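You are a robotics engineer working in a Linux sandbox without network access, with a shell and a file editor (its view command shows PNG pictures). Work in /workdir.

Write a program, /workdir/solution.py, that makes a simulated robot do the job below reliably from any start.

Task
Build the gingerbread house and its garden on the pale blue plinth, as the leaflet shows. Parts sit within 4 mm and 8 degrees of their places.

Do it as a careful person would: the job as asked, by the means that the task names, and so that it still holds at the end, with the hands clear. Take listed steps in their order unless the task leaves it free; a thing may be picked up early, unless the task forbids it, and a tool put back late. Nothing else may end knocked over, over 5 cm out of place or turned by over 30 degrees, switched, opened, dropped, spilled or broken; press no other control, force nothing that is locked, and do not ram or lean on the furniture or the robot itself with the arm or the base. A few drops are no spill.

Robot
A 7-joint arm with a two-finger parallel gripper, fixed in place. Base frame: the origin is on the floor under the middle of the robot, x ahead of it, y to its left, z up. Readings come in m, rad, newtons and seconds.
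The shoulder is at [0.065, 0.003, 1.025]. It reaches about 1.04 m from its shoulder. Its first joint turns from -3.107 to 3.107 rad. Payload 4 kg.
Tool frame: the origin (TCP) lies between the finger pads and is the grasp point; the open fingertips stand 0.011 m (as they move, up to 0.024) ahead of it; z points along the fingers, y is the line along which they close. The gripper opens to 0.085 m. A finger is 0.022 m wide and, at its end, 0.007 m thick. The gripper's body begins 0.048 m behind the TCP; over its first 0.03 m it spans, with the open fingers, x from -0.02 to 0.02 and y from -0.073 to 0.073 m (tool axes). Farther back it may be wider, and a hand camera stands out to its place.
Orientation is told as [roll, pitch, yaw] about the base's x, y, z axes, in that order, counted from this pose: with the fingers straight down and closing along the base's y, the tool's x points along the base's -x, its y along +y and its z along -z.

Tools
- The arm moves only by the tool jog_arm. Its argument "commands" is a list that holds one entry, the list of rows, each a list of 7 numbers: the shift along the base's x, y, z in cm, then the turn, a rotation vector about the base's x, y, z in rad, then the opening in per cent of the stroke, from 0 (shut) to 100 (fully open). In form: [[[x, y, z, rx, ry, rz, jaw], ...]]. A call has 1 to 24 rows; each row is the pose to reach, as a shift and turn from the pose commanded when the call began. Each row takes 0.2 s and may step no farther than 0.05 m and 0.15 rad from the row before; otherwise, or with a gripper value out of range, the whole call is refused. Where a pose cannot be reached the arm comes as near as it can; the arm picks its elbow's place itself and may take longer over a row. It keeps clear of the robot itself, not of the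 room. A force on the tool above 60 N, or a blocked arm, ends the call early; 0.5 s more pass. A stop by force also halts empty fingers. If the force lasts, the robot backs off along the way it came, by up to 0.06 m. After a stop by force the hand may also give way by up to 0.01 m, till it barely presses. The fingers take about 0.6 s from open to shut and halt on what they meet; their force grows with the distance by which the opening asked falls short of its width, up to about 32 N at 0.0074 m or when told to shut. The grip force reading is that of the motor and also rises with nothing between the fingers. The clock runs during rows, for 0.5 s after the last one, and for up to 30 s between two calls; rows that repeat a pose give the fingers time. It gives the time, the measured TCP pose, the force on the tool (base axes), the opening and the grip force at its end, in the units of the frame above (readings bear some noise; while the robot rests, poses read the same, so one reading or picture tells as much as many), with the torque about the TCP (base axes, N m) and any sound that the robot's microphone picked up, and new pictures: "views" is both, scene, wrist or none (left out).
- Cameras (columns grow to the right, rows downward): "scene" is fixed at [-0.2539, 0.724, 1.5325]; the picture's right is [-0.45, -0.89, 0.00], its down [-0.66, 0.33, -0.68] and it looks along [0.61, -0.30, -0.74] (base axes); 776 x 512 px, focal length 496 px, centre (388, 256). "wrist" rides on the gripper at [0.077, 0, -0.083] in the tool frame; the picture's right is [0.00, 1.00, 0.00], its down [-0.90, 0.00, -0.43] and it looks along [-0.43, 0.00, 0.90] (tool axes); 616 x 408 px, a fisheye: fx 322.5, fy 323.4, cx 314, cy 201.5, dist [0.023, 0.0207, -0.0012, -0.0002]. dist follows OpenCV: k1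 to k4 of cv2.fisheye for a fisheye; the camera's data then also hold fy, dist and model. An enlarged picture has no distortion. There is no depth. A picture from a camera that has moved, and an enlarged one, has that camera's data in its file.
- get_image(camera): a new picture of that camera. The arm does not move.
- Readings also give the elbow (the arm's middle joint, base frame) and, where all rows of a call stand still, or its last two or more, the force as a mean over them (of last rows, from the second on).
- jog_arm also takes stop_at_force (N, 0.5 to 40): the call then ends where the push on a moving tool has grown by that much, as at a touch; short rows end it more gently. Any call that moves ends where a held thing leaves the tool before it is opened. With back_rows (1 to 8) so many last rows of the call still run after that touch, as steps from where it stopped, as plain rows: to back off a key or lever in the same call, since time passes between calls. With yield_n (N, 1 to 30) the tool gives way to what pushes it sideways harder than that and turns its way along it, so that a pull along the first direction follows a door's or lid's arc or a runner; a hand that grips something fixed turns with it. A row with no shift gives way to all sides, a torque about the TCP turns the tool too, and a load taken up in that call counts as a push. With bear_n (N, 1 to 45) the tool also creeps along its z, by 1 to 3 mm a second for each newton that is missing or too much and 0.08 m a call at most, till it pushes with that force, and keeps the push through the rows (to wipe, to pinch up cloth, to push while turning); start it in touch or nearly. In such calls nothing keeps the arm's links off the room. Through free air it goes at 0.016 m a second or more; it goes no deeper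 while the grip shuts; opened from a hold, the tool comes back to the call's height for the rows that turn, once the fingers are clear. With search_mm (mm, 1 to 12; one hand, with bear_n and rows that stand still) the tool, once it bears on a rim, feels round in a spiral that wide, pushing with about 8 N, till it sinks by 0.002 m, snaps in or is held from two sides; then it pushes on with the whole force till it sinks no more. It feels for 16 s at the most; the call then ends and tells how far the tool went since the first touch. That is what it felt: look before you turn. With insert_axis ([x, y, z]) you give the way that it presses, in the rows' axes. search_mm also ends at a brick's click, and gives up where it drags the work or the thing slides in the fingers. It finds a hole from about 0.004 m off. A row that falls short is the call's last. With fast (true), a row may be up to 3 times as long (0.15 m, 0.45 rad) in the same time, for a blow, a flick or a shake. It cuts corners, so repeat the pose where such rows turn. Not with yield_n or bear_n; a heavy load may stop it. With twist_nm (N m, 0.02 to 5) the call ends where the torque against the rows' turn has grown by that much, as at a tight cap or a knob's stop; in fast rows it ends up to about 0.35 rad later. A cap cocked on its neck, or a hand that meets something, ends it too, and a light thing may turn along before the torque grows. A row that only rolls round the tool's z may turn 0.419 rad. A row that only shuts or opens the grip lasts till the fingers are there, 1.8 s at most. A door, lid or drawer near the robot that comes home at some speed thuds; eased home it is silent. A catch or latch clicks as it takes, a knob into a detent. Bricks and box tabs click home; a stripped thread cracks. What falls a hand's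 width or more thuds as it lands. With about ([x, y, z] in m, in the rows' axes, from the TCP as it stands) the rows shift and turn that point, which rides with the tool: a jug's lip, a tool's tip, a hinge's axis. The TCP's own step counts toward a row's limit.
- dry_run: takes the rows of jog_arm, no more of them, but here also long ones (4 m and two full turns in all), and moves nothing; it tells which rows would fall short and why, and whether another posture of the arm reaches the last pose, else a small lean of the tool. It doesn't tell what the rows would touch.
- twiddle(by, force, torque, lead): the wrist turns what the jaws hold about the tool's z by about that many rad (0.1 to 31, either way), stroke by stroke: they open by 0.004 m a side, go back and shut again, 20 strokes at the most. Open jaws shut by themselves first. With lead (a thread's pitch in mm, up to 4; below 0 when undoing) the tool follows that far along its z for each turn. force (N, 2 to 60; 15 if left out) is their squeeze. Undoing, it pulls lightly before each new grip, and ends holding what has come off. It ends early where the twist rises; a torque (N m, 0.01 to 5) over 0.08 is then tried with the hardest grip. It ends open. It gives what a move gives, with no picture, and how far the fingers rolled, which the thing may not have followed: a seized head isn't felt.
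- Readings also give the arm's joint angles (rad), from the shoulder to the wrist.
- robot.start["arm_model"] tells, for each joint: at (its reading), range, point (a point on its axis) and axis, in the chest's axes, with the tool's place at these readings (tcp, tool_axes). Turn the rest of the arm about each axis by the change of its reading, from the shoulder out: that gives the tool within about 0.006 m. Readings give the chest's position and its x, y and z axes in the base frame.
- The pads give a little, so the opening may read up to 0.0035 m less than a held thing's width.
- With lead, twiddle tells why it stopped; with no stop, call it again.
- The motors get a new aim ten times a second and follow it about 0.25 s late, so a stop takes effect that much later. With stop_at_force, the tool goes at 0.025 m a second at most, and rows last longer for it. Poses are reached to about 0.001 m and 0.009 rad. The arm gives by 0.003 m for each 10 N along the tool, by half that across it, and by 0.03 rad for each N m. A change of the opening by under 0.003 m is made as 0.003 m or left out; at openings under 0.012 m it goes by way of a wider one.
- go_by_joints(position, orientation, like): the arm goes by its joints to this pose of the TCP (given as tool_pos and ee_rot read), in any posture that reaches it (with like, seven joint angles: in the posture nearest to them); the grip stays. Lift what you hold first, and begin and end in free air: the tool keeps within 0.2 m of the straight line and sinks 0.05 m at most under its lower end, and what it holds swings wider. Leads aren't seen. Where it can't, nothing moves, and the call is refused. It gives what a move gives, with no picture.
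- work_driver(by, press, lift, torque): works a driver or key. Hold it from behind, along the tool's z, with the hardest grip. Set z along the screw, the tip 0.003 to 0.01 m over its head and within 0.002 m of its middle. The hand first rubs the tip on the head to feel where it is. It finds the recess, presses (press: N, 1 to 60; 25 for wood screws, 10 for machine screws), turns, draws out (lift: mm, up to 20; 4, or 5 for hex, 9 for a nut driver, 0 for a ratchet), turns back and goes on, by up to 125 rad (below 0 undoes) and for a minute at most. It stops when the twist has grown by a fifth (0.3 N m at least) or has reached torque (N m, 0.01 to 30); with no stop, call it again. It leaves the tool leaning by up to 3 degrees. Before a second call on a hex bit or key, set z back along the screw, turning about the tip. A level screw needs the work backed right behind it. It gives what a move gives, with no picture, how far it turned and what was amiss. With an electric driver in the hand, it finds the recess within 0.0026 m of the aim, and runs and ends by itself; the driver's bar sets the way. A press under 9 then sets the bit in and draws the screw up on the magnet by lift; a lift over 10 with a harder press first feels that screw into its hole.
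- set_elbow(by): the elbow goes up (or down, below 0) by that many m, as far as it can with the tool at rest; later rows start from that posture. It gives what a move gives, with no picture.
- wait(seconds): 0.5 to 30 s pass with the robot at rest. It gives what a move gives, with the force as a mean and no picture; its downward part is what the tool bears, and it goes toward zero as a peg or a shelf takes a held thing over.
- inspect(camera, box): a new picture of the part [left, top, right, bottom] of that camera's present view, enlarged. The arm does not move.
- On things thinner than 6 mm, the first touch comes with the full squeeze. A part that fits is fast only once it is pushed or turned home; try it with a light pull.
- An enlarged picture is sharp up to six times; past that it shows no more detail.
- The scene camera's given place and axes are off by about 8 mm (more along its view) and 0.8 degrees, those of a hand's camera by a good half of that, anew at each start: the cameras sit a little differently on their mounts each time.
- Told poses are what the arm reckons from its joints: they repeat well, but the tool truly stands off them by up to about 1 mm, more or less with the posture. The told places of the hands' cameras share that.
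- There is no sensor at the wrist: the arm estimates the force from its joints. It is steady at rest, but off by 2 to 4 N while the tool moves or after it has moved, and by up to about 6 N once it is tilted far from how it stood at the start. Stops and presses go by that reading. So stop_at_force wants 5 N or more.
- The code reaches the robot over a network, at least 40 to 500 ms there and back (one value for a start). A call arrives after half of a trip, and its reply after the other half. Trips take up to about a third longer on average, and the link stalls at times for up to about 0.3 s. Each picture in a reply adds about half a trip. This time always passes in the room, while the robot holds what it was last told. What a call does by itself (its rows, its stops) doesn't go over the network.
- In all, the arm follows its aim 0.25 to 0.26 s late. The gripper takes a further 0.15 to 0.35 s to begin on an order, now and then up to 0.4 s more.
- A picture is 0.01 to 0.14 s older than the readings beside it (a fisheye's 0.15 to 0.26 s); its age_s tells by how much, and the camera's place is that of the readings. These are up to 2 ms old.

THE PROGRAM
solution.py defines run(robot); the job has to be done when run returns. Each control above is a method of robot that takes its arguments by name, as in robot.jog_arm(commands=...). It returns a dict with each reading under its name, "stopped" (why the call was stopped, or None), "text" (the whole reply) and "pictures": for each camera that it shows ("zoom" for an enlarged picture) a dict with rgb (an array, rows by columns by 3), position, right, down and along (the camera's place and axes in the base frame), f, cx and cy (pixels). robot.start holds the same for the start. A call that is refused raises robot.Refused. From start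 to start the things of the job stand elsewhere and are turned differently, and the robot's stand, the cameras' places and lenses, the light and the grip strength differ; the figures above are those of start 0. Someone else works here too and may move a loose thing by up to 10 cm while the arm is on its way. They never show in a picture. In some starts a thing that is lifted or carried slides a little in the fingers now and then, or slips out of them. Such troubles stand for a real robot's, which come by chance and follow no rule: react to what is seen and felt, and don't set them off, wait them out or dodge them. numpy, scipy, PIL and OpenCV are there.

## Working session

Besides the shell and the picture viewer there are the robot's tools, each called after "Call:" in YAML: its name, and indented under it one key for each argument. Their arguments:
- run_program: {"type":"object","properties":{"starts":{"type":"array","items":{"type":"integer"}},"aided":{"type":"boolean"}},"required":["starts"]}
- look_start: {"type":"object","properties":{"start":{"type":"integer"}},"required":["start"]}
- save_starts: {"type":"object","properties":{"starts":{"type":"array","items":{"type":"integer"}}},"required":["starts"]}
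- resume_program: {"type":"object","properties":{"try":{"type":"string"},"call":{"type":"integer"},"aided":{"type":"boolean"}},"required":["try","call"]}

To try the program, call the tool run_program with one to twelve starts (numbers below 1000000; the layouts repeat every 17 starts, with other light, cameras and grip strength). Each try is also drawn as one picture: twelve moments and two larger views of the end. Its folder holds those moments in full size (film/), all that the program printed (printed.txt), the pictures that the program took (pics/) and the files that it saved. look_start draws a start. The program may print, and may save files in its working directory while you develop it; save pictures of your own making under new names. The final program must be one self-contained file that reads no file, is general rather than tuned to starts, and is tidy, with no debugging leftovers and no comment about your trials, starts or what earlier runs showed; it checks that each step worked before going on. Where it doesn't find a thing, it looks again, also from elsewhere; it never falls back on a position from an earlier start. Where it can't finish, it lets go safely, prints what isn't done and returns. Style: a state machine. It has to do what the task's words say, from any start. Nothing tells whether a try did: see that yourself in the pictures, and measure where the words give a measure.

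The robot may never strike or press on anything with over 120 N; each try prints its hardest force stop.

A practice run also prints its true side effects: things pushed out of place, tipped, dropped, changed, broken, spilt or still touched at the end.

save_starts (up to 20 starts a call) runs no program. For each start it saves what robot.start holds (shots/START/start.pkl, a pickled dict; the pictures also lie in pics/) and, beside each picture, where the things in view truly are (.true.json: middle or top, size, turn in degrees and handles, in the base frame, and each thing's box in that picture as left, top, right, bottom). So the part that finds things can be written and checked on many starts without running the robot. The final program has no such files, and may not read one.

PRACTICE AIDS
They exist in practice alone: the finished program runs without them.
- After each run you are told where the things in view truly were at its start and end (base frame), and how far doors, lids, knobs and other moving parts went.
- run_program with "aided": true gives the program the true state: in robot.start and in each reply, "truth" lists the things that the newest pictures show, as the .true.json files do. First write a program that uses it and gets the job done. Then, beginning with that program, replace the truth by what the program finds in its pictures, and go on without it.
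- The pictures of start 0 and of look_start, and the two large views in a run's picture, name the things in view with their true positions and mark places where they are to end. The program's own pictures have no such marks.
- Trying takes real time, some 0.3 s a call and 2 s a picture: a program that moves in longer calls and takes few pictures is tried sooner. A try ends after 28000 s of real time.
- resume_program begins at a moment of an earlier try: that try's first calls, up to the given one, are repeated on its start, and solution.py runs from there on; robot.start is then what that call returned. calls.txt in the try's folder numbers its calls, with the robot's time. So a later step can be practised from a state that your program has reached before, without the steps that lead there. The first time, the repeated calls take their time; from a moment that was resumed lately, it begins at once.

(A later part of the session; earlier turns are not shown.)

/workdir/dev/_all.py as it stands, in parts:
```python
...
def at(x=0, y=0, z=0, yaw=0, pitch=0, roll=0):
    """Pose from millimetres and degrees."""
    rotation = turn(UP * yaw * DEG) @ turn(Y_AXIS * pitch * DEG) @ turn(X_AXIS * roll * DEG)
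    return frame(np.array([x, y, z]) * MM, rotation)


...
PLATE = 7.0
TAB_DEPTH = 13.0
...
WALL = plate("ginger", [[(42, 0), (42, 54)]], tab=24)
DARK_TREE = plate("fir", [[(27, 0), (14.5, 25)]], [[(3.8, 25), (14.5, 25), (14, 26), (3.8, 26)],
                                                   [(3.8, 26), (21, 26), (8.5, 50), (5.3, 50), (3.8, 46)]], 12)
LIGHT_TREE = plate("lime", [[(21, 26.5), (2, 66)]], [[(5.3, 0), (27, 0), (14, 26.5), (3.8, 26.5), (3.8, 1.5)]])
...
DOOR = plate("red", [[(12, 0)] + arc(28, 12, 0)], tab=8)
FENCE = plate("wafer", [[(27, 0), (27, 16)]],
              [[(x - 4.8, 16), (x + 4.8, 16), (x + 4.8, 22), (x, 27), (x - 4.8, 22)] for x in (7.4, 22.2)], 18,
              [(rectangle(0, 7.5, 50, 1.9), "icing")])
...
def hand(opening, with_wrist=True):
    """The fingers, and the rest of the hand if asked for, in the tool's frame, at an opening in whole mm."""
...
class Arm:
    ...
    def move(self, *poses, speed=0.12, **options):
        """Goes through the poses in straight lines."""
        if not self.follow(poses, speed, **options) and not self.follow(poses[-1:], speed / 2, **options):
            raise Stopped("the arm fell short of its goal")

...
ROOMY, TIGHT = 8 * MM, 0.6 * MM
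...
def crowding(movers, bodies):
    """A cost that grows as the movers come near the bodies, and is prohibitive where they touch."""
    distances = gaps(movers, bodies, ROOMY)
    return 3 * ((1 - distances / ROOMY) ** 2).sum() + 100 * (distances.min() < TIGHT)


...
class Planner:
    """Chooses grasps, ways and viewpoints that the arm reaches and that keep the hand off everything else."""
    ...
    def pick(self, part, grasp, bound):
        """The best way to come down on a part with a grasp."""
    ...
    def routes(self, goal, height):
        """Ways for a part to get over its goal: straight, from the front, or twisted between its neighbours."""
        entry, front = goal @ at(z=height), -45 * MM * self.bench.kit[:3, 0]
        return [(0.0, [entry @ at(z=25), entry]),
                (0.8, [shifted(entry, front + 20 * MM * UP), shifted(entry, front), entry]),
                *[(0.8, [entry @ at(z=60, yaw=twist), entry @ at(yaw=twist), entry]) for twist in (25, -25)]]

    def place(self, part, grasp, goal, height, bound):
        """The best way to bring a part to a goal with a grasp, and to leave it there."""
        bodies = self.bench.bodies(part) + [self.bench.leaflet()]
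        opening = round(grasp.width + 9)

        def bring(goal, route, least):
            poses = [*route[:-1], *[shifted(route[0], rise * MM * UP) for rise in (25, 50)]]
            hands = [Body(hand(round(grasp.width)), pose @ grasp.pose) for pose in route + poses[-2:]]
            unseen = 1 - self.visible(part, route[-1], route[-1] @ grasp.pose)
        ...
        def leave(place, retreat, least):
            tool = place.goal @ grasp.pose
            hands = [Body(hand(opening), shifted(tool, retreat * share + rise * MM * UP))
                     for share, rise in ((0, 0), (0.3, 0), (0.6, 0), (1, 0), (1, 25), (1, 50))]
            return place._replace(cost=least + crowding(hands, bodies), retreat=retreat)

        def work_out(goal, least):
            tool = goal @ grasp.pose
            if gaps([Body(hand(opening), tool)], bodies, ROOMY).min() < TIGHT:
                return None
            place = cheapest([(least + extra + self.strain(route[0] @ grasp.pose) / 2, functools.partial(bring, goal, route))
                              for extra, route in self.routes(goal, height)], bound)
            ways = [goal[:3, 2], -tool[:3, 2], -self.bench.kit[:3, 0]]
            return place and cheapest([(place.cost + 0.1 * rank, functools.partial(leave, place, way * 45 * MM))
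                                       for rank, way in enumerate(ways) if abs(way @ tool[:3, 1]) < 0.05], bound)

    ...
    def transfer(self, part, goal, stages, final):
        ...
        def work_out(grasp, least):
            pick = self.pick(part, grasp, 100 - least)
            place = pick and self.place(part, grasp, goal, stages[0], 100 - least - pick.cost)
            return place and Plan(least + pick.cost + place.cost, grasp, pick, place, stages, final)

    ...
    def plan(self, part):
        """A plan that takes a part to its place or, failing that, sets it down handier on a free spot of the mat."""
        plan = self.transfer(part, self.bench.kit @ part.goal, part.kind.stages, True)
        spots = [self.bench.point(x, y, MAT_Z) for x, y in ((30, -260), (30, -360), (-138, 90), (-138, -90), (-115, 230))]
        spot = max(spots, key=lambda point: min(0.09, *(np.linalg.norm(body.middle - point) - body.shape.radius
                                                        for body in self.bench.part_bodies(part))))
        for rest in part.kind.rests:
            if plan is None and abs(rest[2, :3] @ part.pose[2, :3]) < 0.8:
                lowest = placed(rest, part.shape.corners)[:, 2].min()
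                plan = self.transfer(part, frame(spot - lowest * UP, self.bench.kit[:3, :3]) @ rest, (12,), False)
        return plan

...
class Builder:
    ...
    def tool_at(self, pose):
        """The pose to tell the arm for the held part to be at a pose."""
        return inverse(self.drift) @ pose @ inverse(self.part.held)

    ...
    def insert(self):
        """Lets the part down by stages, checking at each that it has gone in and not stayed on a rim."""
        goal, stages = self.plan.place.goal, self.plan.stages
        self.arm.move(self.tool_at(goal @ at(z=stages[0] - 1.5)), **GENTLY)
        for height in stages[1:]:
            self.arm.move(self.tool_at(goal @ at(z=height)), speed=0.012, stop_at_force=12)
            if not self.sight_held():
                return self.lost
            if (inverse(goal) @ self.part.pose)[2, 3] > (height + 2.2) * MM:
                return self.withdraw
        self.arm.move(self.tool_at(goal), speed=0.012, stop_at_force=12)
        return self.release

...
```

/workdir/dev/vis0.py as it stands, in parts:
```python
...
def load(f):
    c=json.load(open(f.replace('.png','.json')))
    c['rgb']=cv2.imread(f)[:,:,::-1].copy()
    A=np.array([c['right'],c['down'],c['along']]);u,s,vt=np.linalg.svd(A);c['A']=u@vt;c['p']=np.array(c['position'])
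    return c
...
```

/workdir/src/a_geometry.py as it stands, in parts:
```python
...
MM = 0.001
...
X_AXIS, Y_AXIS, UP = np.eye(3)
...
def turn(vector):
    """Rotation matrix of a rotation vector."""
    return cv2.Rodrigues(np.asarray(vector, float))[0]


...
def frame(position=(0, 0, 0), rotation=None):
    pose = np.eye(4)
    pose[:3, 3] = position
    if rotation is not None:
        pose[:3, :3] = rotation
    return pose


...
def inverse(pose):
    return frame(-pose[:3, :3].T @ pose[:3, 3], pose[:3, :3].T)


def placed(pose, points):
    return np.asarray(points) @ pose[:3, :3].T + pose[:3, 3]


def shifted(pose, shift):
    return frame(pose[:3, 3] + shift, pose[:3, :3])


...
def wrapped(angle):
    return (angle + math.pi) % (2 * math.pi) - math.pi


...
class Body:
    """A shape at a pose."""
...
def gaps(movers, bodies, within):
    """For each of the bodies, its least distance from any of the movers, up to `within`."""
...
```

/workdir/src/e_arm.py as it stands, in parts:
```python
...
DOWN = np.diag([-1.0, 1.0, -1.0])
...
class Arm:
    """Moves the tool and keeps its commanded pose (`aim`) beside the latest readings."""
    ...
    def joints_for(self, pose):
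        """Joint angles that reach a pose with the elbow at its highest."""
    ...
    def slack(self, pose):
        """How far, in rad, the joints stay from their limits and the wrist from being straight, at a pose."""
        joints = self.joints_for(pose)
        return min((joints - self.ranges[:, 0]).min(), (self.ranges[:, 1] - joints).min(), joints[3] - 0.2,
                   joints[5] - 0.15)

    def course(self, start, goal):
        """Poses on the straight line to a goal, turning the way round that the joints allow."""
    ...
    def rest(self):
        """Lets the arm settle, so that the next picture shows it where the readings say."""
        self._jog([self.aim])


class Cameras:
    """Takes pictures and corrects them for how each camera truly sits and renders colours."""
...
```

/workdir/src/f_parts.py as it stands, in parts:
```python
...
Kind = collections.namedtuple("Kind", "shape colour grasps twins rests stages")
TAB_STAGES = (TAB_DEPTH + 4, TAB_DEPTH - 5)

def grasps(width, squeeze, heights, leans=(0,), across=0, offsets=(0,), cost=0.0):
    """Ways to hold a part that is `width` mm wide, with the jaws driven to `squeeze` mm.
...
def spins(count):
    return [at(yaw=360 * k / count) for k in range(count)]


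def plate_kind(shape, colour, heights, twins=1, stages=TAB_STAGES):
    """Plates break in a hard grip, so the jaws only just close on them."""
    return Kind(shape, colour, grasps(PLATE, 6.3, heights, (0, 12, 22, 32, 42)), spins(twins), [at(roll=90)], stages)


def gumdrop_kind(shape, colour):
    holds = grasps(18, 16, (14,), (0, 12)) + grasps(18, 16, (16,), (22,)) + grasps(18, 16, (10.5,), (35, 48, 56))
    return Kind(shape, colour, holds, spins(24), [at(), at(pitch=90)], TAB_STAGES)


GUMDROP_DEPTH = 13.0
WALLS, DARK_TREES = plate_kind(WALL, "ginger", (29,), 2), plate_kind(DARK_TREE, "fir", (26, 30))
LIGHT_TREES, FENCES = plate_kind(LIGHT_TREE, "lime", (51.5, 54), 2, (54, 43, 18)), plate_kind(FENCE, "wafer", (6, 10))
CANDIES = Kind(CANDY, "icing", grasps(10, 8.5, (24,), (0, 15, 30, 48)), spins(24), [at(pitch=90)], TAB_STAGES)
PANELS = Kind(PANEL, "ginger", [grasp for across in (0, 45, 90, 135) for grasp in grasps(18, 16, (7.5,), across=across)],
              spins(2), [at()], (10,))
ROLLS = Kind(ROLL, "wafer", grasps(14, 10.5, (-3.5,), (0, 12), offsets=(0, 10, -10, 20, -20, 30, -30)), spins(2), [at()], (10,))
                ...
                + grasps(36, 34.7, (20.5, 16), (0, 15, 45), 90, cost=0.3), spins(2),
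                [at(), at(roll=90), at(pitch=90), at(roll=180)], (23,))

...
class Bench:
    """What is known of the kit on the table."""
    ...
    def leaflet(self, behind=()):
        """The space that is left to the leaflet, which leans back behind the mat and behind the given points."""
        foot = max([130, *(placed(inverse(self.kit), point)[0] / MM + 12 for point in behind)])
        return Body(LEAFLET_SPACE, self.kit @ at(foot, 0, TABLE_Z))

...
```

View /workdir/start0/pics/000_scene.png

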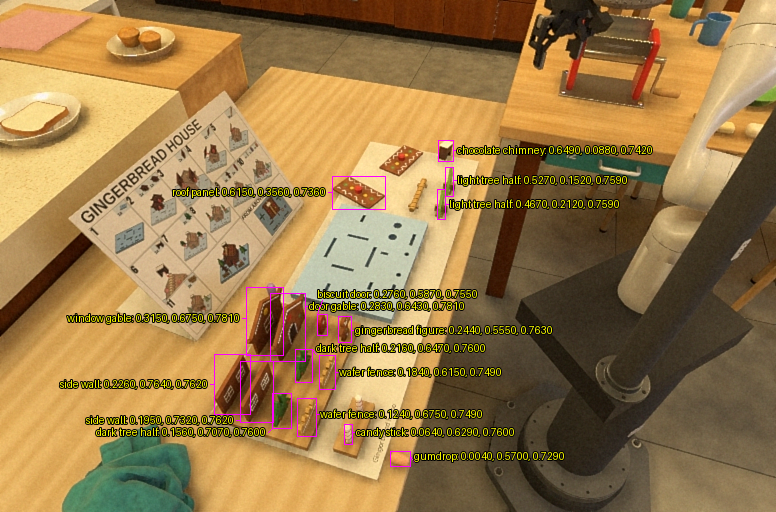

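```bash
cd /workdir/dev; python t16.py 0; cat > t17.py <<'E'
from lg import *
s=int(sys.argv[1]); name=sys.argv[2]
kit,poses=pickle.load(open(f'/workdir/dev/loose{s}.pkl','rb'));b=Bench(kit)
for p,q in zip(b.parts,poses): p.pose=q
class R: start=pickle.load(open(f'/workdir/shots/{s%17}/start.pkl','rb'))
a=Arm(R);c=Cameras(R,a);pl=Planner(a,c,b)
for p in b.parts:
    if p.name==name: break
    p.pose=kit@p.goal
print('at',(inverse(kit)@p.pose)[:3,3]/MM,(inverse(kit)@p.pose)[:3,2].round(2), 'shoulder',placed(inverse(kit),a.shoulder).round(3))
names=['plinth','table','mat','rack','cstand','tstand','cradle']+[q.name for q in b.parts if q is not p]+['leaflet']
for g in sorted(p.kind.grasps,key=lambda g:g.cost)[:int(sys.argv[3])]:
    for tw in p.kind.twins[:2]:
        T=p.pose@tw@g.pose;G=kit@p.goal@tw@g.pose
        bodies=b.bodies(p)+[b.leaflet(placed(p.pose,p.shape.corners))]
        d=gaps([Body(hand(round(g.width+7)),T)],bodies,ROOMY);e=gaps([Body(hand(round(g.width+9)),G)],bodies,ROOMY)
        K=inverse(kit)@T
        print(f'{g.cost:.1f}',K[:3,2].round(1),K[:3,0].round(1),'slack',round(a.slack(T),2),round(a.slack(shifted(T,.08*UP)),2),names[d.argmin()],round(d.min()/MM,1),'| goal',round(a.slack(G),2),names[e.argmin()],round(e.min()/MM,1))
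E
python t17.py 0 "left wall" 7; python t17.py 0 "left dark tree half" 6; python t17.py 0 door 7; python t17.py 0 "purple gumdrop" 6
```

```text
start 0
door gable       0.2 g0.2 pk0.0 pl0.0 open20 z[-0.   0.2 -1. ] x[ 0.  -1.  -0.2] -> z[-0.   0.2 -1. ] x[-0.  -1.  -0.2] route2 ret[-0. -0.  1.] True 0.3s
window gable     0.7 g0.5 pk0.2 pl0.0 open20 z[ 0.   0.4 -0.9] x[0.  0.9 0.4] -> z[ 0.   0.4 -0.9] x[0.  0.9 0.4] route2 ret[-0. -0.  1.] True 0.1s
right wall       6.2 g0.2 pk1.7 pl4.3 open20 z[ 0.   0.2 -1. ] x[0.  1.  0.2] -> z[ 0.2 -0.  -1. ] x[ 1.  -0.   0.2] route3 ret[-0. -0.  1.] True 0.4s
left wall NONE
left roof panel  0.4 g0.0 pk0.0 pl0.4 open31 z[ 0.  0. -1.] x[0.4 0.9 0. ] -> z[ 0.  -0.6 -0.8] x[ 0.   0.8 -0.6] route2 ret[-0.   0.6  0.8] True 0.4s
right roof panel 0.0 g0.0 pk0.0 pl0.0 open31 z[-0.  0. -1.] x[-0.5  0.9  0. ] -> z[-0.   0.6 -0.8] x[-0.7 -0.6 -0.4] route2 ret[-0.  -0.6  0.8] True 0.1s
ridge roll       2.5 g0.0 pk0.8 pl1.7 open27 z[-0.  0. -1.] x[ 0. -1. -0.] -> z[ 0. -0. -1.] x[ 1.  0. -0.] route2 ret[-0. -0.  1.] True 1.6s
chimney          0.7 g0.7 pk0.0 pl0.0 open35 z[ 0.   0.2 -1. ] x[0.2 1.  0.2] -> z[ 0.  0. -1.] x[ 0.  1. -0.] route2 ret[-0. -0.  1.] True 0.7s
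right dark tree  0.0 g0.0 pk0.0 pl0.0 open20 z[-0.  0. -1.] x[-0. -1.  0.] -> z[-0.  0. -1.] x[-0. -1.  0.] route2 ret[-0. -0.  1.] True 0.0s
left dark tree half NONE
left light tree  0.0 g0.0 pk0.0 pl0.0 open20 z[-0.  0. -1.] x[-0. -1.  0.] -> z[ 0. -0. -1.] x[ 1.  0. -0.] route2 ret[-0. -0.  1.] True 0.0s
right light tree 1.2 g0.5 pk0.0 pl0.7 open20 z[-0.  0. -1.] x[-0. -1.  0.] -> z[ 0. -0. -1.] x[ 1.  0. -0.] route2 ret[-0. -0.  1.] True 0.4s
door NONE
figure           0.6 g0.5 pk0.0 pl0.1 open20 z[-0.  -0.4 -0.9] x[-0.  -0.9  0.4] -> z[-0.  -0.4 -0.9] x[-0.  -0.9  0.4] route2 ret[0.  0.4 0.9] True 0.2s
orange gumdrop   3.7 g1.4 pk1.8 pl0.6 open31 z[ 0.7 -0.  -0.7] x[-0.7  0.  -0.7] -> z[ 0.5  0.3 -0.8] x[0.7 0.4 0.6] route2 ret[-0. -0.  1.] False 2.7s
orange gumdrop   6.4 g0.0 pk0.0 pl6.4 open31 z[-0.  0. -1.] x[-0. -1.  0.] -> z[-0.  0. -1.] x[-0.9 -0.5  0. ] route2 ret[-0. -0.  1.] True 1.5s
purple gumdrop NONE
right candy stic 0.0 g0.0 pk0.0 pl0.0 open23 z[-0.  0. -1.] x[-0. -1.  0.] -> z[ 0. -0. -1.] x[ 1.  0. -0.] route2 ret[-0. -0.  1.] True 0.2s
left candy stick 0.0 g0.0 pk0.0 pl0.0 open23 z[-0.  0. -1.] x[-0. -1.  0.] -> z[ 0. -0. -1.] x[ 1.  0. -0.] route2 ret[-0. -0.  1.] True 0.0s
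right fence      0.4 g0.0 pk0.2 pl0.2 open20 z[-0.  0. -1.] x[-0. -1.  0.] -> z[-0.  0. -1.] x[-0. -1.  0.] route2 ret[-0. -0.  1.] True 0.2s
left fence       2.1 g1.0 pk0.5 pl0.6 open20 z[ 0.   0.2 -1. ] x[0.  1.  0.2] -> z[ 0.   0.2 -1. ] x[0.  1.  0.2] route2 ret[-0. -0.  1.] True 0.4s
at [100. 360.  -1.] [-0. -0.  1.] shoulder [-0.557 -0.063  0.282]
0.0 [-0.  0. -1.] [-0. -1.  0.] slack -0.2 -0.2 plinth 8.0 | goal 0.84 plinth 8.0
0.0 [ 0.  0. -1.] [ 0.  1. -0.] slack -0.2 -0.2 plinth 8.0 | goal 0.1 plinth 8.0
0.0 [ 0.  0. -1.] [ 0.  1. -0.] slack -0.2 -0.2 plinth 8.0 | goal 0.1 plinth 8.0
0.0 [-0.  0. -1.] [-0. -1.  0.] slack -0.2 -0.2 plinth 8.0 | goal 0.84 plinth 8.0
0.2 [-0.   0.2 -1. ] [ 0.  -1.  -0.2] slack -0.2 -0.2 plinth 8.0 | goal 0.65 plinth 8.0
0.2 [ 0.  -0.2 -1. ] [ 0.   1.  -0.2] slack -0.2 -0.2 plinth 8.0 | goal 0.18 plinth 8.0
0.2 [ 0.   0.2 -1. ] [0.  1.  0.2] slack -0.2 -0.2 plinth 8.0 | goal 0.07 plinth 8.0
0.2 [-0.  -0.2 -1. ] [-0.  -1.   0.2] slack -0.2 -0.2 plinth 8.0 | goal 0.45 plinth 8.0
0.2 [-0.  -0.2 -1. ] [-0.  -1.   0.2] slack -0.2 -0.2 plinth 8.0 | goal 0.45 plinth 8.0
0.2 [ 0.   0.2 -1. ] [0.  1.  0.2] slack -0.2 -0.2 plinth 8.0 | goal 0.07 plinth 8.0
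0.2 [ 0.  -0.2 -1. ] [ 0.   1.  -0.2] slack -0.2 -0.2 plinth 8.0 | goal 0.18 plinth 8.0
0.2 [-0.   0.2 -1. ] [-0.  -1.  -0.2] slack -0.2 -0.2 plinth 8.0 | goal 0.65 plinth 8.0
0.5 [-0.  -0.4 -0.9] [-0.  -0.9  0.4] slack -0.2 -0.2 plinth 8.0 | goal 0.13 door gable 2.4
0.5 [ 0.   0.4 -0.9] [0.  0.9 0.4] slack 0.16 -0.1 plinth 8.0 | goal 0.07 window gable 2.4
at [ 10. 370.  -1.] [-0. -0.  1.] shoulder [-0.557 -0.063  0.282]
0.0 [-0.  0. -1.] [-0. -1.  0.] slack 0.24 0.02 plinth 8.0 | goal 0.9 chimney 6.2
0.0 [ 0.  0. -1.] [ 0.  1. -0.] slack 0.24 0.02 plinth 8.0 | goal 0.9 plinth 8.0
0.2 [-0.   0.2 -1. ] [ 0.  -1.  -0.2] slack 0.61 0.51 plinth 8.0 | goal 0.82 chimney -3.0
0.2 [ 0.   0.2 -1. ] [0.  1.  0.2] slack 0.61 0.51 plinth 8.0 | goal 0.82 chimney -0.4
0.2 [-0.  -0.2 -1. ] [-0.  -1.   0.2] slack -0.2 -0.2 plinth 8.0 | goal 0.8 plinth 8.0
0.2 [ 0.  -0.2 -1. ] [ 0.   1.  -0.2] slack -0.2 -0.2 plinth 8.0 | goal 0.8 plinth 8.0
at [ 10. 200.  -1.] [-0. -0.  1.] shoulder [-0.557 -0.063  0.282]
0.0 [-0.  0. -1.] [-0. -1.  0.] slack 0.89 0.83 figure 7.7 | goal 0.62 ridge roll -4.4
0.0 [ 0.  0. -1.] [ 0.  1. -0.] slack 0.89 0.83 figure 7.7 | goal 0.0 ridge roll -4.4
0.0 [ 0.  0. -1.] [ 0.  1. -0.] slack 0.89 0.83 figure 7.7 | goal 0.0 ridge roll -4.4
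0.0 [-0.  0. -1.] [-0. -1.  0.] slack 0.89 0.83 figure 7.7 | goal 0.62 ridge roll -4.4
0.2 [-0.   0.2 -1. ] [ 0.  -1.  -0.2] slack 0.75 0.91 plinth 8.0 | goal 0.91 chimney -5.9
0.2 [ 0.  -0.2 -1. ] [ 0.   1.  -0.2] slack 0.72 0.64 plinth 8.0 | goal 0.06 right roof panel 1.2
0.2 [ 0.   0.2 -1. ] [0.  1.  0.2] slack 0.75 0.91 plinth 8.0 | goal -0.02 ridge roll -3.7
0.2 [-0.  -0.2 -1. ] [-0.  -1.   0.2] slack 0.72 0.64 plinth 8.0 | goal 0.24 right roof panel 1.2
0.2 [-0.  -0.2 -1. ] [-0.  -1.   0.2] slack 0.72 0.64 plinth 8.0 | goal 0.24 right roof panel 1.2
0.2 [ 0.   0.2 -1. ] [0.  1.  0.2] slack 0.75 0.91 plinth 8.0 | goal -0.02 ridge roll -3.7
0.2 [ 0.  -0.2 -1. ] [ 0.   1.  -0.2] slack 0.72 0.64 plinth 8.0 | goal 0.06 right roof panel 1.2
0.2 [-0.   0.2 -1. ] [-0.  -1.  -0.2] slack 0.75 0.91 plinth 8.0 | goal 0.91 chimney -5.9
0.5 [-0.  -0.4 -0.9] [-0.  -0.9  0.4] slack 0.52 0.44 plinth 8.0 | goal -0.08 right roof panel 7.9
0.5 [ 0.   0.4 -0.9] [0.  0.9 0.4] slack 0.7 0.84 plinth 8.0 | goal -0.02 chimney -5.6
at [148.01720893 138.40596223 -21.55496189] [0.02 0.01 1.  ] shoulder [-0.557 -0.063  0.282]
0.0 [-0. -0. -1.] [ 0.7  0.7 -0. ] slack -0.2 -0.2 leaflet 4.3 | goal 0.58 plinth 1.4
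0.0 [-0. -0. -1.] [ 0.5  0.9 -0. ] slack -0.2 -0.2 leaflet 6.4 | goal 0.58 plinth 1.4
0.0 [-0. -0. -1.] [-0.7 -0.7  0. ] slack -0.2 -0.2 leaflet 7.2 | goal -0.0 plinth 1.4
0.0 [-0. -0. -1.] [-0.5 -0.9  0. ] slack -0.2 -0.2 leaflet 6.4 | goal 0.26 plinth 1.4
0.2 [-0.2 -0.2 -1. ] [ 0.7  0.7 -0.2] slack -0.2 -0.2 leaflet -20.1 | goal 0.95 door gable -1.6
0.2 [-0.1 -0.2 -1. ] [ 0.5  0.8 -0.2] slack -0.2 -0.2 leaflet 0.7 | goal 0.93 plinth -0.9
0.2 [-0.2 -0.2 -1. ] [-0.7 -0.7  0.2] slack -0.2 -0.2 leaflet 3.1 | goal -0.02 door gable -1.6
0.2 [-0.1 -0.2 -1. ] [-0.5 -0.8  0.2] slack -0.2 -0.2 leaflet 4.2 | goal 0.18 plinth -0.9
0.2 [ 0.1  0.1 -1. ] [0.7 0.7 0.2] slack 0.57 0.5 mat 7.8 | goal 0.2 plinth -0.9
0.2 [ 0.1  0.2 -1. ] [0.5 0.8 0.2] slack 0.48 0.4 leaflet 7.7 | goal 0.23 plinth -0.9
0.2 [ 0.1  0.1 -1. ] [-0.7 -0.7 -0.2] slack 0.52 0.5 left roof panel 6.1 | goal 0.07 plinth -0.9
0.2 [ 0.1  0.2 -1. ] [-0.5 -0.8 -0.2] slack 0.48 0.4 left roof panel 0.0 | goal 0.23 plinth -0.9
```

```bash
cd /workdir; python - <<'E'
import re
def sub(f,a,b,n=1):
    s=open(f).read(); assert a in s,(f,a); open(f,'w').write(s.replace(a,b) if n==0 else s.replace(a,b,n))
f='src/f_parts.py'
sub(f,"TAB_STAGES = (TAB_DEPTH + 4, TAB_DEPTH - 5)","TAB_STAGES = (TAB_DEPTH + 4, TAB_DEPTH - 5, 0)")
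sub(f,'''def plate_kind(shape, colour, heights, twins=1, stages=TAB_STAGES):
    """Plates break in a hard grip, so the jaws only just close on them."""
    return Kind(shape, colour, grasps(PLATE, 6.3, heights, (0, 12, 22, 32, 42)), spins(twins), [at(roll=90)], stages)
''','''def plate_kind(shape, colour, heights, twins=1, stages=TAB_STAGES, offsets=(0,)):
    """Plates break in a hard grip, so the jaws only just close on them."""
    holds = grasps(PLATE, 6.3, heights, (0, 12, 22, 32, 42), offsets=offsets)
    return Kind(shape, colour, holds, spins(twins), [at(roll=90)], stages)
''')
sub(f,'''    holds = grasps(18, 16, (14,), (0, 12)) + grasps(18, 16, (16,), (22,)) + grasps(18, 16, (10.5,), (35, 48, 56))
    return Kind(shape, colour, holds, spins(24), [at(), at(pitch=90)], TAB_STAGES)''','''    holds = grasps(18, 16, (12,), (0, 12)) + grasps(18, 16, (14,), (22,)) + grasps(18, 16, (10.5,), (35, 48, 56))
    return Kind(shape, colour, holds, spins(24), [at(), at(pitch=90)], (GUMDROP_DEPTH + 4, GUMDROP_DEPTH - 6))''')
sub(f,'''WALLS, DARK_TREES = plate_kind(WALL, "ginger", (29,), 2), plate_kind(DARK_TREE, "fir", (26, 30))
LIGHT_TREES, FENCES = plate_kind(LIGHT_TREE, "lime", (51.5, 54), 2, (54, 43, 18)), plate_kind(FENCE, "wafer", (6, 10))''',
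'''WALLS = plate_kind(WALL, "ginger", (29, 35), 2, offsets=(0, 8, -8, 16, -16))
DARK_TREES = plate_kind(DARK_TREE, "fir", (26, 30), 2)
LIGHT_TREES = plate_kind(LIGHT_TREE, "lime", (51.5, 54), 2, (54, 43, 18, 0))
FENCES = plate_kind(FENCE, "wafer", (6, 10), 2)''')
sub(f,"spins(2), [at()], (10,))","spins(2), [at()], (10, 0))",0)
sub(f,"at(roll=180)], (23,))","at(roll=180)], (23, 0))")
f='src/h_plan.py'
sub(f,"def place(self, part, grasp, goal, height, bound):","def place(self, part, grasp, goal, stages, bound):")
sub(f,"            tool = place.goal @ grasp.pose\n","            tool = place.goal @ at(z=stages[-1]) @ grasp.pose\n")
sub(f,"            tool = goal @ grasp.pose\n","            tool = goal @ at(z=stages[-1]) @ grasp.pose\n")
sub(f,"self.routes(goal, height)]","self.routes(goal, stages[0])]")
sub(f,"self.place(part, grasp, goal, stages[0], 100","self.place(part, grasp, goal, stages, 100")
sub(f,"@ rest, (12,), False)","@ rest, (12, 0), False)")
f='src/i_builder.py'
sub(f,"""        self.arm.move(self.tool_at(goal), speed=0.012, stop_at_force=12)
        return self.release""","""        return self.release""")
E
cd dev; cat > t17.py <<'E'
from lg import *
import _all
s=int(sys.argv[1]); name=sys.argv[2]
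kit,poses=pickle.load(open(f'/workdir/dev/loose{s}.pkl','rb'));b=Bench(kit)
for p,q in zip(b.parts,poses): p.pose=q
class R: start=pickle.load(open(f'/workdir/shots/{s%17}/start.pkl','rb'))
a=Arm(R);c=Cameras(R,a);pl=Planner(a,c,b)
for p in b.parts:
    if p.name==name: break
    p.pose=kit@p.goal
print('at',(inverse(kit)@p.pose)[:3,3]/MM,(inverse(kit)@p.pose)[:3,2].round(2), 'shoulder',placed(inverse(kit),a.shoulder).round(3))
names=['plinth','table','mat','rack','cstand','tstand','cradle']+[q.name for q in b.parts if q is not p]+['leaflet']
log=[]
def cr(m,bs):
    d=gaps(m,bs,ROOMY)
    if d.min()<4*MM: log.append(f"{'part' if m[0].shape is p.shape else 'hand%d'%len(m)}:{names[d.argmin()]} {d.min()/MM:.1f}")
    return crowding(m,bs)
_all.crowding=cr
for g in sorted(p.kind.grasps,key=lambda g:g.cost)[:int(sys.argv[3])]:
    log.clear();pk=pl.pick(p,g,100)
    if pk is None: continue
    l1=list(log);log.clear()
    pc=pl.place(p,g,kit@p.goal,p.kind.stages,100)
    print(f'{g.cost:.1f}',g.pose[:3,2].round(1),g.pose[:3,0].round(1),(g.pose[:3,3]/MM).round(),round(pk.cost,1),l1[:2],'|',pc and round(pc.cost,1),[round(a.slack(kit@p.goal@t@g.pose),2) for t in p.kind.twins[:2]],log[:6])
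E
python t17.py 0 door 20;python t16.py 0 | cut -c1-150
```

```text
at [ 10. 200.  -1.] [-0. -0.  1.] shoulder [-0.557 -0.063  0.282]
0.0 [ 0. -0. -1.] [1. 0. 0.] [ 0.  0. 40.] 0.1 [] | None [np.float64(0.62), np.float64(0.0)] []
0.0 [ 0.  0. -1.] [-1.  0.  0.] [-0. -0. 40.] 0.1 [] | None [np.float64(0.0), np.float64(0.62)] []
0.2 [-0.2 -0.  -1. ] [ 1.   0.  -0.2] [ 5.  0. 40.] 0.0 [] | None [np.float64(0.91), np.float64(0.06)] []
0.2 [-0.2  0.  -1. ] [-1.   0.   0.2] [ 5. -0. 40.] 0.0 [] | None [np.float64(-0.02), np.float64(0.24)] ['hand4:ridge roll 0.2', 'part:right roof panel -1.0', 'hand5:right roof panel -2.8', 'part:right roof panel -1.4', 'hand5:right roof panel -1.9', 'part:right roof panel -1.4']
0.2 [ 0.2 -0.  -1. ] [1.  0.  0.2] [-5.  0. 40.] 0.0 [] | None [np.float64(0.24), np.float64(-0.02)] ['hand4:ridge roll 0.2', 'part:right roof panel -1.0', 'hand5:right roof panel -2.8', 'part:right roof panel -1.4', 'hand5:right roof panel -1.9', 'part:right roof panel -1.4']
0.2 [ 0.2  0.  -1. ] [-1.   0.  -0.2] [-5. -0. 40.] 0.0 [] | None [np.float64(0.06), np.float64(0.91)] []
0.5 [ 0.4 -0.  -0.9] [0.9 0.  0.4] [-9.  0. 38.] 0.0 [] | None [np.float64(-0.08), np.float64(-0.02)] []
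0.5 [ 0.4  0.  -0.9] [-0.9  0.  -0.4] [-9. -0. 38.] 0.0 [] | None [np.float64(-0.08), np.float64(0.61)] []
0.5 [-0.4 -0.  -0.9] [ 0.9  0.  -0.4] [ 9.  0. 38.] 0.0 [] | None [np.float64(0.61), np.float64(-0.08)] []
0.5 [-0.4  0.  -0.9] [-0.9  0.   0.4] [ 9. -0. 38.] 0.0 [] | None [np.float64(-0.02), np.float64(-0.08)] []
0.8 [ 0. -0. -1.] [1. 0. 0.] [ 0.  0. 44.] 0.0 [] | None [np.float64(0.63), np.float64(0.0)] []
0.8 [ 0.  0. -1.] [-1.  0.  0.] [-0. -0. 44.] 0.0 [] | None [np.float64(0.0), np.float64(0.63)] []
1.0 [-0.2 -0.  -1. ] [ 1.   0.  -0.2] [ 5.  0. 44.] 0.0 [] | None [np.float64(0.9), np.float64(0.06)] []
1.0 [-0.2  0.  -1. ] [-1.   0.   0.2] [ 5. -0. 44.] 0.0 [] | None [np.float64(-0.02), np.float64(0.25)] ['hand4:right roof panel 0.2', 'part:right roof panel -1.0', 'hand5:right roof panel -1.3', 'part:right roof panel -1.4', 'hand5:right roof panel -2.5', 'part:right roof panel -1.4']
1.0 [ 0.2 -0.  -1. ] [1.  0.  0.2] [-5.  0. 44.] 0.0 [] | None [np.float64(0.25), np.float64(-0.02)] ['hand4:right roof panel 0.2', 'part:right roof panel -1.0', 'hand5:right roof panel -1.3', 'part:right roof panel -1.4', 'hand5:right roof panel -2.5', 'part:right roof panel -1.4']
1.0 [ 0.2  0.  -1. ] [-1.   0.  -0.2] [-5. -0. 44.] 0.0 [] | None [np.float64(0.06), np.float64(0.9)] []
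1.1 [-0.5 -0.  -0.8] [ 0.8  0.  -0.5] [13.  0. 36.] 1.8 ['hand4:left roof panel -2.8', 'hand4:left roof panel -2.7'] | None [np.float64(0.27), np.float64(0.14)] []
1.1 [-0.5  0.  -0.8] [-0.8  0.   0.5] [13. -0. 36.] 0.0 [] | None [np.float64(-0.02), np.float64(0.01)] []
1.1 [ 0.5 -0.  -0.8] [0.8 0.  0.5] [-13.   0.  36.] 0.0 [] | None [np.float64(0.01), np.float64(-0.02)] []
1.1 [ 0.5  0.  -0.8] [-0.8  0.  -0.5] [-13.  -0.  36.] 1.8 ['hand4:left roof panel -2.8', 'hand4:left roof panel -2.7'] | None [np.float64(0.14), np.float64(0.27)] []
start 0
door gable       0.2 g0.2 pk0.0 pl0.0 open20 z[-0.   0.2 -1. ] x[ 0.  -1.  -0.2] -> z[-0.   0.2 -1. ] x[-0.  -1.  -0.2] route2 ret[-0. -0.  1.] True 0
window gable     0.7 g0.5 pk0.2 pl0.0 open20 z[ 0.   0.4 -0.9] x[0.  0.9 0.4] -> z[ 0.   0.4 -0.9] x[0.  0.9 0.4] route2 ret[-0. -0.  1.] True 0.1s
right wall       6.2 g0.2 pk1.7 pl4.3 open20 z[ 0.   0.2 -1. ] x[0.  1.  0.2] -> z[ 0.2 -0.  -1. ] x[ 1.  -0.   0.2] route3 ret[-0. -0.  1.] True 1.9s
left wall NONE
left roof panel  0.4 g0.0 pk0.0 pl0.4 open31 z[ 0.  0. -1.] x[0.4 0.9 0. ] -> z[ 0.  -0.6 -0.8] x[ 0.   0.8 -0.6] route2 ret[-0.   0.6  0.8] True 0.4s
right roof panel 0.0 g0.0 pk0.0 pl0.0 open31 z[-0.  0. -1.] x[-0.5  0.9  0. ] -> z[-0.   0.6 -0.8] x[-0.7 -0.6 -0.4] route2 ret[-0.  -0.6  0.8] True 0
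ridge roll       2.5 g0.0 pk0.8 pl1.7 open27 z[-0.  0. -1.] x[ 0. -1. -0.] -> z[ 0. -0. -1.] x[ 1.  0. -0.] route2 ret[-0. -0.  1.] True 1.6s
chimney          0.7 g0.7 pk0.0 pl0.0 open35 z[ 0.   0.2 -1. ] x[0.2 1.  0.2] -> z[ 0.  0. -1.] x[ 0.  1. -0.] route2 ret[-0. -0.  1.] True 0.7s
right dark tree  0.0 g0.0 pk0.0 pl0.0 open20 z[-0.  0. -1.] x[-0. -1.  0.] -> z[-0.  0. -1.] x[-0. -1.  0.] route2 ret[-0. -0.  1.] True 0.1s
left dark tree h 0.2 g0.2 pk0.0 pl0.0 open20 z[-0.   0.2 -1. ] x[ 0.  -1.  -0.2] -> z[ 0.  -0.2 -1. ] x[ 0.   1.  -0.2] route2 ret[-0. -0.  1.] True 0
left light tree  1.2 g0.5 pk0.0 pl0.7 open20 z[-0.  0. -1.] x[-0. -1.  0.] -> z[ 0. -0. -1.] x[ 1.  0. -0.] route2 ret[-0. -0.  1.] True 0.7s
right light tree 1.2 g0.5 pk0.0 pl0.7 open20 z[-0.  0. -1.] x[-0. -1.  0.] -> z[ 0. -0. -1.] x[ 1.  0. -0.] route2 ret[-0. -0.  1.] True 0.4s
door NONE
figure           0.6 g0.5 pk0.0 pl0.1 open20 z[-0.  -0.4 -0.9] x[-0.  -0.9  0.4] -> z[-0.  -0.4 -0.9] x[-0.  -0.9  0.4] route2 ret[0.  0.4 0.9] True 0
orange gumdrop   5.6 g0.5 pk4.2 pl0.9 open31 z[ 0.9 -0.  -0.5] x[ 0.5 -0.   0.9] -> z[ 0.2  0.3 -0.9] x[-0.5 -0.8 -0.4] route2 ret[-0.2 -0.3  0.9] Tru
purple gumdrop   0.9 g0.2 pk0.0 pl0.7 open31 z[ 0.2 -0.  -1. ] x[1.  0.  0.2] -> z[-0.  -0.2 -1. ] x[-0.  -1.   0.2] route2 ret[-0. -0.  1.] True 2.1s
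right candy stic 0.0 g0.0 pk0.0 pl0.0 open23 z[-0.  0. -1.] x[-0. -1.  0.] -> z[ 0. -0. -1.] x[ 1.  0. -0.] route2 ret[-0. -0.  1.] True 0.2s
left candy stick 0.0 g0.0 pk0.0 pl0.0 open23 z[-0.  0. -1.] x[-0. -1.  0.] -> z[ 0. -0. -1.] x[ 1.  0. -0.] route2 ret[-0. -0.  1.] True 0.1s
right fence      0.4 g0.0 pk0.2 pl0.2 open20 z[-0.  0. -1.] x[-0. -1.  0.] -> z[-0.  0. -1.] x[-0. -1.  0.] route2 ret[-0. -0.  1.] True 0.4s
left fence       1.5 g1.0 pk0.0 pl0.6 open20 z[ 0.   0.2 -1. ] x[0.  1.  0.2] -> z[-0.  -0.2 -1. ] x[-0.  -1.   0.2] route2 ret[-0. -0.  1.] True 1.0s
```

```bash
cd /workdir; cat > dev/ed.py <<'E'
def sub(f,a,b,n=1):
    f=f if '/' in f else '/workdir/src/'+[x for x in __import__('os').listdir('/workdir/src') if x.startswith(f+'_')][0]
    s=open(f).read(); assert a in s,(f,a); open(f,'w').write(s.replace(a,b) if n==0 else s.replace(a,b,n))
E
cd dev; python - <<'E'
from ed import sub
sub('e','''        return np.array([heading, lift, 0, bend, -math.atan2(rest[1, 2], rest[0, 2]),
                         math.acos(np.clip(rest[2, 2], -1, 1)), wrapped(math.pi - math.atan2(rest[2, 1], -rest[2, 0]))])
''','''        roll, flex = -math.atan2(rest[1, 2], rest[0, 2]), math.acos(np.clip(rest[2, 2], -1, 1))
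        spin = math.pi - math.atan2(rest[2, 1], -rest[2, 0])
        if abs(roll) > 1.9:
            roll, flex, spin = wrapped(roll + math.pi), -flex, spin + math.pi
        return np.array([heading, lift, 0, bend, roll, flex, wrapped(spin)])
''')
sub('e','''        """How far, in rad, the joints stay from their limits and the wrist from being straight, at a pose."""''','''        """How far, in rad, the joints stay from their limits and the elbow from being straight, at a pose."""''')
sub('e','''        return min((joints - self.ranges[:, 0]).min(), (self.ranges[:, 1] - joints).min(), joints[3] - 0.2,
                   joints[5] - 0.15)
''','''        return min((joints - self.ranges[:, 0]).min(), (self.ranges[:, 1] - joints).min(), joints[3] - 0.2)
''')
sub('e','''        if start is self.aim:
            first[6] = self.joints[6] + wrapped(first[6] - self.joints[6])
''','''        first, last = (np.array([j[0], j[1] + j[3], j[5] * math.sin(j[4]), j[5] * math.cos(j[4]), j[4] + j[6]])
                       for j in (first, last))
        twist = self.joints[4] + self.joints[6]
        first[4] = twist + wrapped(first[4] - twist)
''')
sub('e','''            j = first + share * (last - first)
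            rotation = (Rotation.from_euler("ZY", [j[0], j[1] + j[3]])
                        * Rotation.from_euler("ZYZ", [-j[4], j[5], math.pi - j[6]]))
            poses.append(frame(start[:3, 3] + share * (goal[:3, 3] - start[:3, 3]), rotation.as_matrix()))
''','''            heading, dip, *flex, twist = first + share * (last - first)
            rotation = turn(UP * heading) @ turn(Y_AXIS * dip) @ turn([*flex, 0]) @ turn(UP * (math.pi - twist))
            poses.append(frame(start[:3, 3] + share * (goal[:3, 3] - start[:3, 3]), rotation))
''')
sub('f','plate_kind(DOOR, "red", (16, 20), 2)','plate_kind(DOOR, "red", (16, 20), 2, offsets=(0, 5, -5))')
E
python - <<'E'
from lg import *
class R: start=pickle.load(open(f'/workdir/shots/0/start.pkl','rb'))
a=Arm(R);print(a.ranges.T)
rng=np.random.default_rng(0)
for k in range(5):
    g=frame([.5,.2,.8],turn(rng.normal(size=3)*[.4,.4,2])@DOWN)
    print(np.abs(a.course(a.aim,g)[-1]-g).max(),a.joints_for(g).round(2))
E
python t17.py 0 "left wall" 200 | cut -c1-250 | head -30;python t16.py 0 | cut -c1-150 | grep -E "wall|door "
```

```text
[[-3.05433 -2.19911 -3.05433  0.03491 -3.05433 -2.04204 -3.05433]
 [ 3.05433  2.19911  3.05433  2.53073  3.05433  2.04204  3.05433]]
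4.440892098500626e-16 [ 0.39  0.69  0.    1.75 -0.09  0.67 -2.18]
3.3306690738754696e-16 [ 0.41  0.63  0.    1.94 -0.09  0.37 -2.74]
7.494005416219807e-16 [ 0.07  0.73  0.    1.94 -1.08  0.67  2.56]
2.7755575615628914e-16 [0.76 0.82 0.   1.67 0.69 0.94 1.97]
4.440892098500626e-16 [ 0.4   1.22  0.    0.78 -0.04  1.84  0.11]
at [100. 360.  -1.] [-0. -0.  1.] shoulder [-0.557 -0.063  0.282]
1.1 [-0.5 -0.  -0.8] [ 0.8  0.  -0.5] [13.  0. 49.] 0.7 [] | None [np.float64(-0.2), np.float64(0.59)] []
1.1 [-0.5  0.  -0.8] [-0.8  0.   0.5] [13. -0. 49.] 0.7 [] | None [np.float64(-0.2), np.float64(0.59)] []
1.1 [ 0.5 -0.  -0.8] [0.8 0.  0.5] [-13.   0.  49.] 0.7 [] | None [np.float64(0.59), np.float64(-0.2)] []
1.1 [ 0.5  0.  -0.8] [-0.8  0.  -0.5] [-13.  -0.  49.] 0.7 [] | None [np.float64(0.59), np.float64(-0.2)] []
1.2 [ 0.4 -0.  -0.9] [0.9 0.  0.4] [-25.   0.  51.] 2.2 [] | None [np.float64(0.72), np.float64(-0.2)] []
1.2 [ 0.4  0.  -0.9] [-0.9  0.  -0.4] [-25.  -0.  51.] 2.2 [] | None [np.float64(0.5), np.float64(-0.2)] []
1.2 [-0.4 -0.  -0.9] [ 0.9  0.  -0.4] [25.  0. 51.] 2.2 [] | None [np.float64(-0.2), np.float64(0.5)] []
1.2 [-0.4  0.  -0.9] [-0.9  0.   0.4] [25. -0. 51.] 2.2 [] | None [np.float64(-0.2), np.float64(0.72)] []
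1.5 [-0.5 -0.  -0.8] [ 0.8  0.  -0.5] [21.  0. 49.] 0.6 [] | None [np.float64(-0.2), np.float64(0.57)] []
1.5 [-0.5  0.  -0.8] [-0.8  0.   0.5] [21. -0. 49.] 0.6 [] | None [np.float64(-0.2), np.float64(0.57)] []
1.5 [-0.5 -0.  -0.8] [ 0.8  0.  -0.5] [ 5.  0. 49.] 0.9 [] | None [np.float64(-0.2), np.float64(0.62)] []
1.5 [-0.5  0.  -0.8] [-0.8  0.   0.5] [ 5. -0. 49.] 0.9 [] | None [np.float64(-0.2), np.float64(0.62)] []
1.5 [ 0.5 -0.  -0.8] [0.8 0.  0.5] [-5.  0. 49.] 0.9 [] | None [np.float64(0.62), np.float64(-0.2)] []
1.5 [ 0.5  0.  -0.8] [-0.8  0.  -0.5] [-5. -0. 49.] 0.9 [] | None [np.float64(0.62), np.float64(-0.2)] []
1.5 [ 0.5 -0.  -0.8] [0.8 0.  0.5] [-21.   0.  49.] 0.6 [] | None [np.float64(0.57), np.float64(-0.2)] []
1.5 [ 0.5  0.  -0.8] [-0.8  0.  -0.5] [-21.  -0.  49.] 0.6 [] | None [np.float64(0.57), np.float64(-0.2)] []
1.8 [-0.5 -0.  -0.8] [ 0.8  0.  -0.5] [29.  0. 49.] 0.4 [] | None [np.float64(-0.2), np.float64(0.54)] []
1.8 [-0.5  0.  -0.8] [-0.8  0.   0.5] [29. -0. 49.] 0.4 [] | None [np.float64(-0.2), np.float64(0.54)] []
1.8 [-0.5 -0.  -0.8] [ 0.8  0.  -0.5] [-3.  0. 49.] 1.1 [] | 6.0 [np.float64(-0.2), np.float64(0.65)] ['part:window gable 0.5', 'hand5:door gable -2.9', 'part:door gable -3.4', 'part:window gable 2.9', 'part:door gable 2.9', 'hand6:door gable 3.1']
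1.8 [-0.5  0.  -0.8] [-0.8  0.   0.5] [-3. -0. 49.] 1.1 [] | 4.6 [np.float64(-0.2), np.float64(0.65)] ['part:window gable 0.5', 'hand5:door gable -2.9', 'part:door gable -3.4', 'part:window gable 2.9', 'part:door gable 2.9', 'hand6:door gable 3.1']
1.8 [ 0.5 -0.  -0.8] [0.8 0.  0.5] [ 3.  0. 49.] 1.1 [] | 4.6 [np.float64(0.65), np.float64(-0.2)] ['part:window gable 0.5', 'hand5:door gable -2.9', 'part:door gable -3.3', 'part:window gable 2.9', 'part:door gable 2.9', 'hand6:door gable 3.1']
1.8 [ 0.5  0.  -0.8] [-0.8  0.  -0.5] [ 3. -0. 49.] 1.1 [] | 6.1 [np.float64(0.65), np.float64(-0.2)] ['part:window gable 0.5', 'hand5:door gable -2.9', 'part:door gable -3.3', 'part:window gable 2.9', 'part:door gable 2.9', 'hand6:door gable 3.1']
1.8 [ 0.5 -0.  -0.8] [0.8 0.  0.5] [-29.   0.  49.] 0.4 [] | None [np.float64(0.54), np.float64(-0.2)] []
1.8 [ 0.5  0.  -0.8] [-0.8  0.  -0.5] [-29.  -0.  49.] 0.4 [] | None [np.float64(0.54), np.float64(-0.2)] []
2.0 [-0.7 -0.  -0.7] [ 0.7  0.  -0.7] [16.  0. 47.] 0.0 [] | None [np.float64(-0.25), np.float64(0.08)] []
2.0 [-0.7  0.  -0.7] [-0.7  0.   0.7] [16. -0. 47.] 0.0 [] | None [np.float64(-0.25), np.float64(0.44)] []
2.0 [ 0.7 -0.  -0.7] [0.7 0.  0.7] [-16.   0.  47.] 0.0 [] | None [np.float64(0.44), np.float64(-0.25)] []
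2.0 [ 0.7  0.  -0.7] [-0.7  0.  -0.7] [-16.  -0.  47.] 0.0 [] | None [np.float64(0.08), np.float64(-0.25)] []
2.3 [-0.7 -0.  -0.7] [ 0.7  0.  -0.7] [24.  0. 47.] 0.0 [] | None [np.float64(-0.25), np.float64(0.07)] []
door gable       0.2 g0.2 pk0.0 pl0.0 open20 z[-0.   0.2 -1. ] x[ 0.  -1.  -0.2] -> z[-0.   0.2 -1. ] x[-0.  -1.  -0.2] route2 ret[-0. -0.  1.] True 0
right wall       4.9 g0.9 pk0.0 pl4.0 open20 z[ 0.   0.4 -0.9] x[0.  0.9 0.4] -> z[ 0.4 -0.  -0.9] x[ 0.9 -0.   0.4] route3 ret[-0. -0.  1.] True 2.4s
left wall        7.5 g1.8 pk1.1 pl4.6 open20 z[ 0.   0.5 -0.8] x[0.  0.8 0.5] -> z[ 0.5 -0.  -0.8] x[0.8 0.  0.5] route3 ret[-0. -0.  1.] True 1.0s
door             4.3 g0.5 pk0.0 pl3.8 open20 z[ 0.   0.4 -0.9] x[0.  0.9 0.4] -> z[ 0.4 -0.  -0.9] x[0.9 0.  0.4] route3 ret[-0.4  0.   0.9] True 3.2s
```

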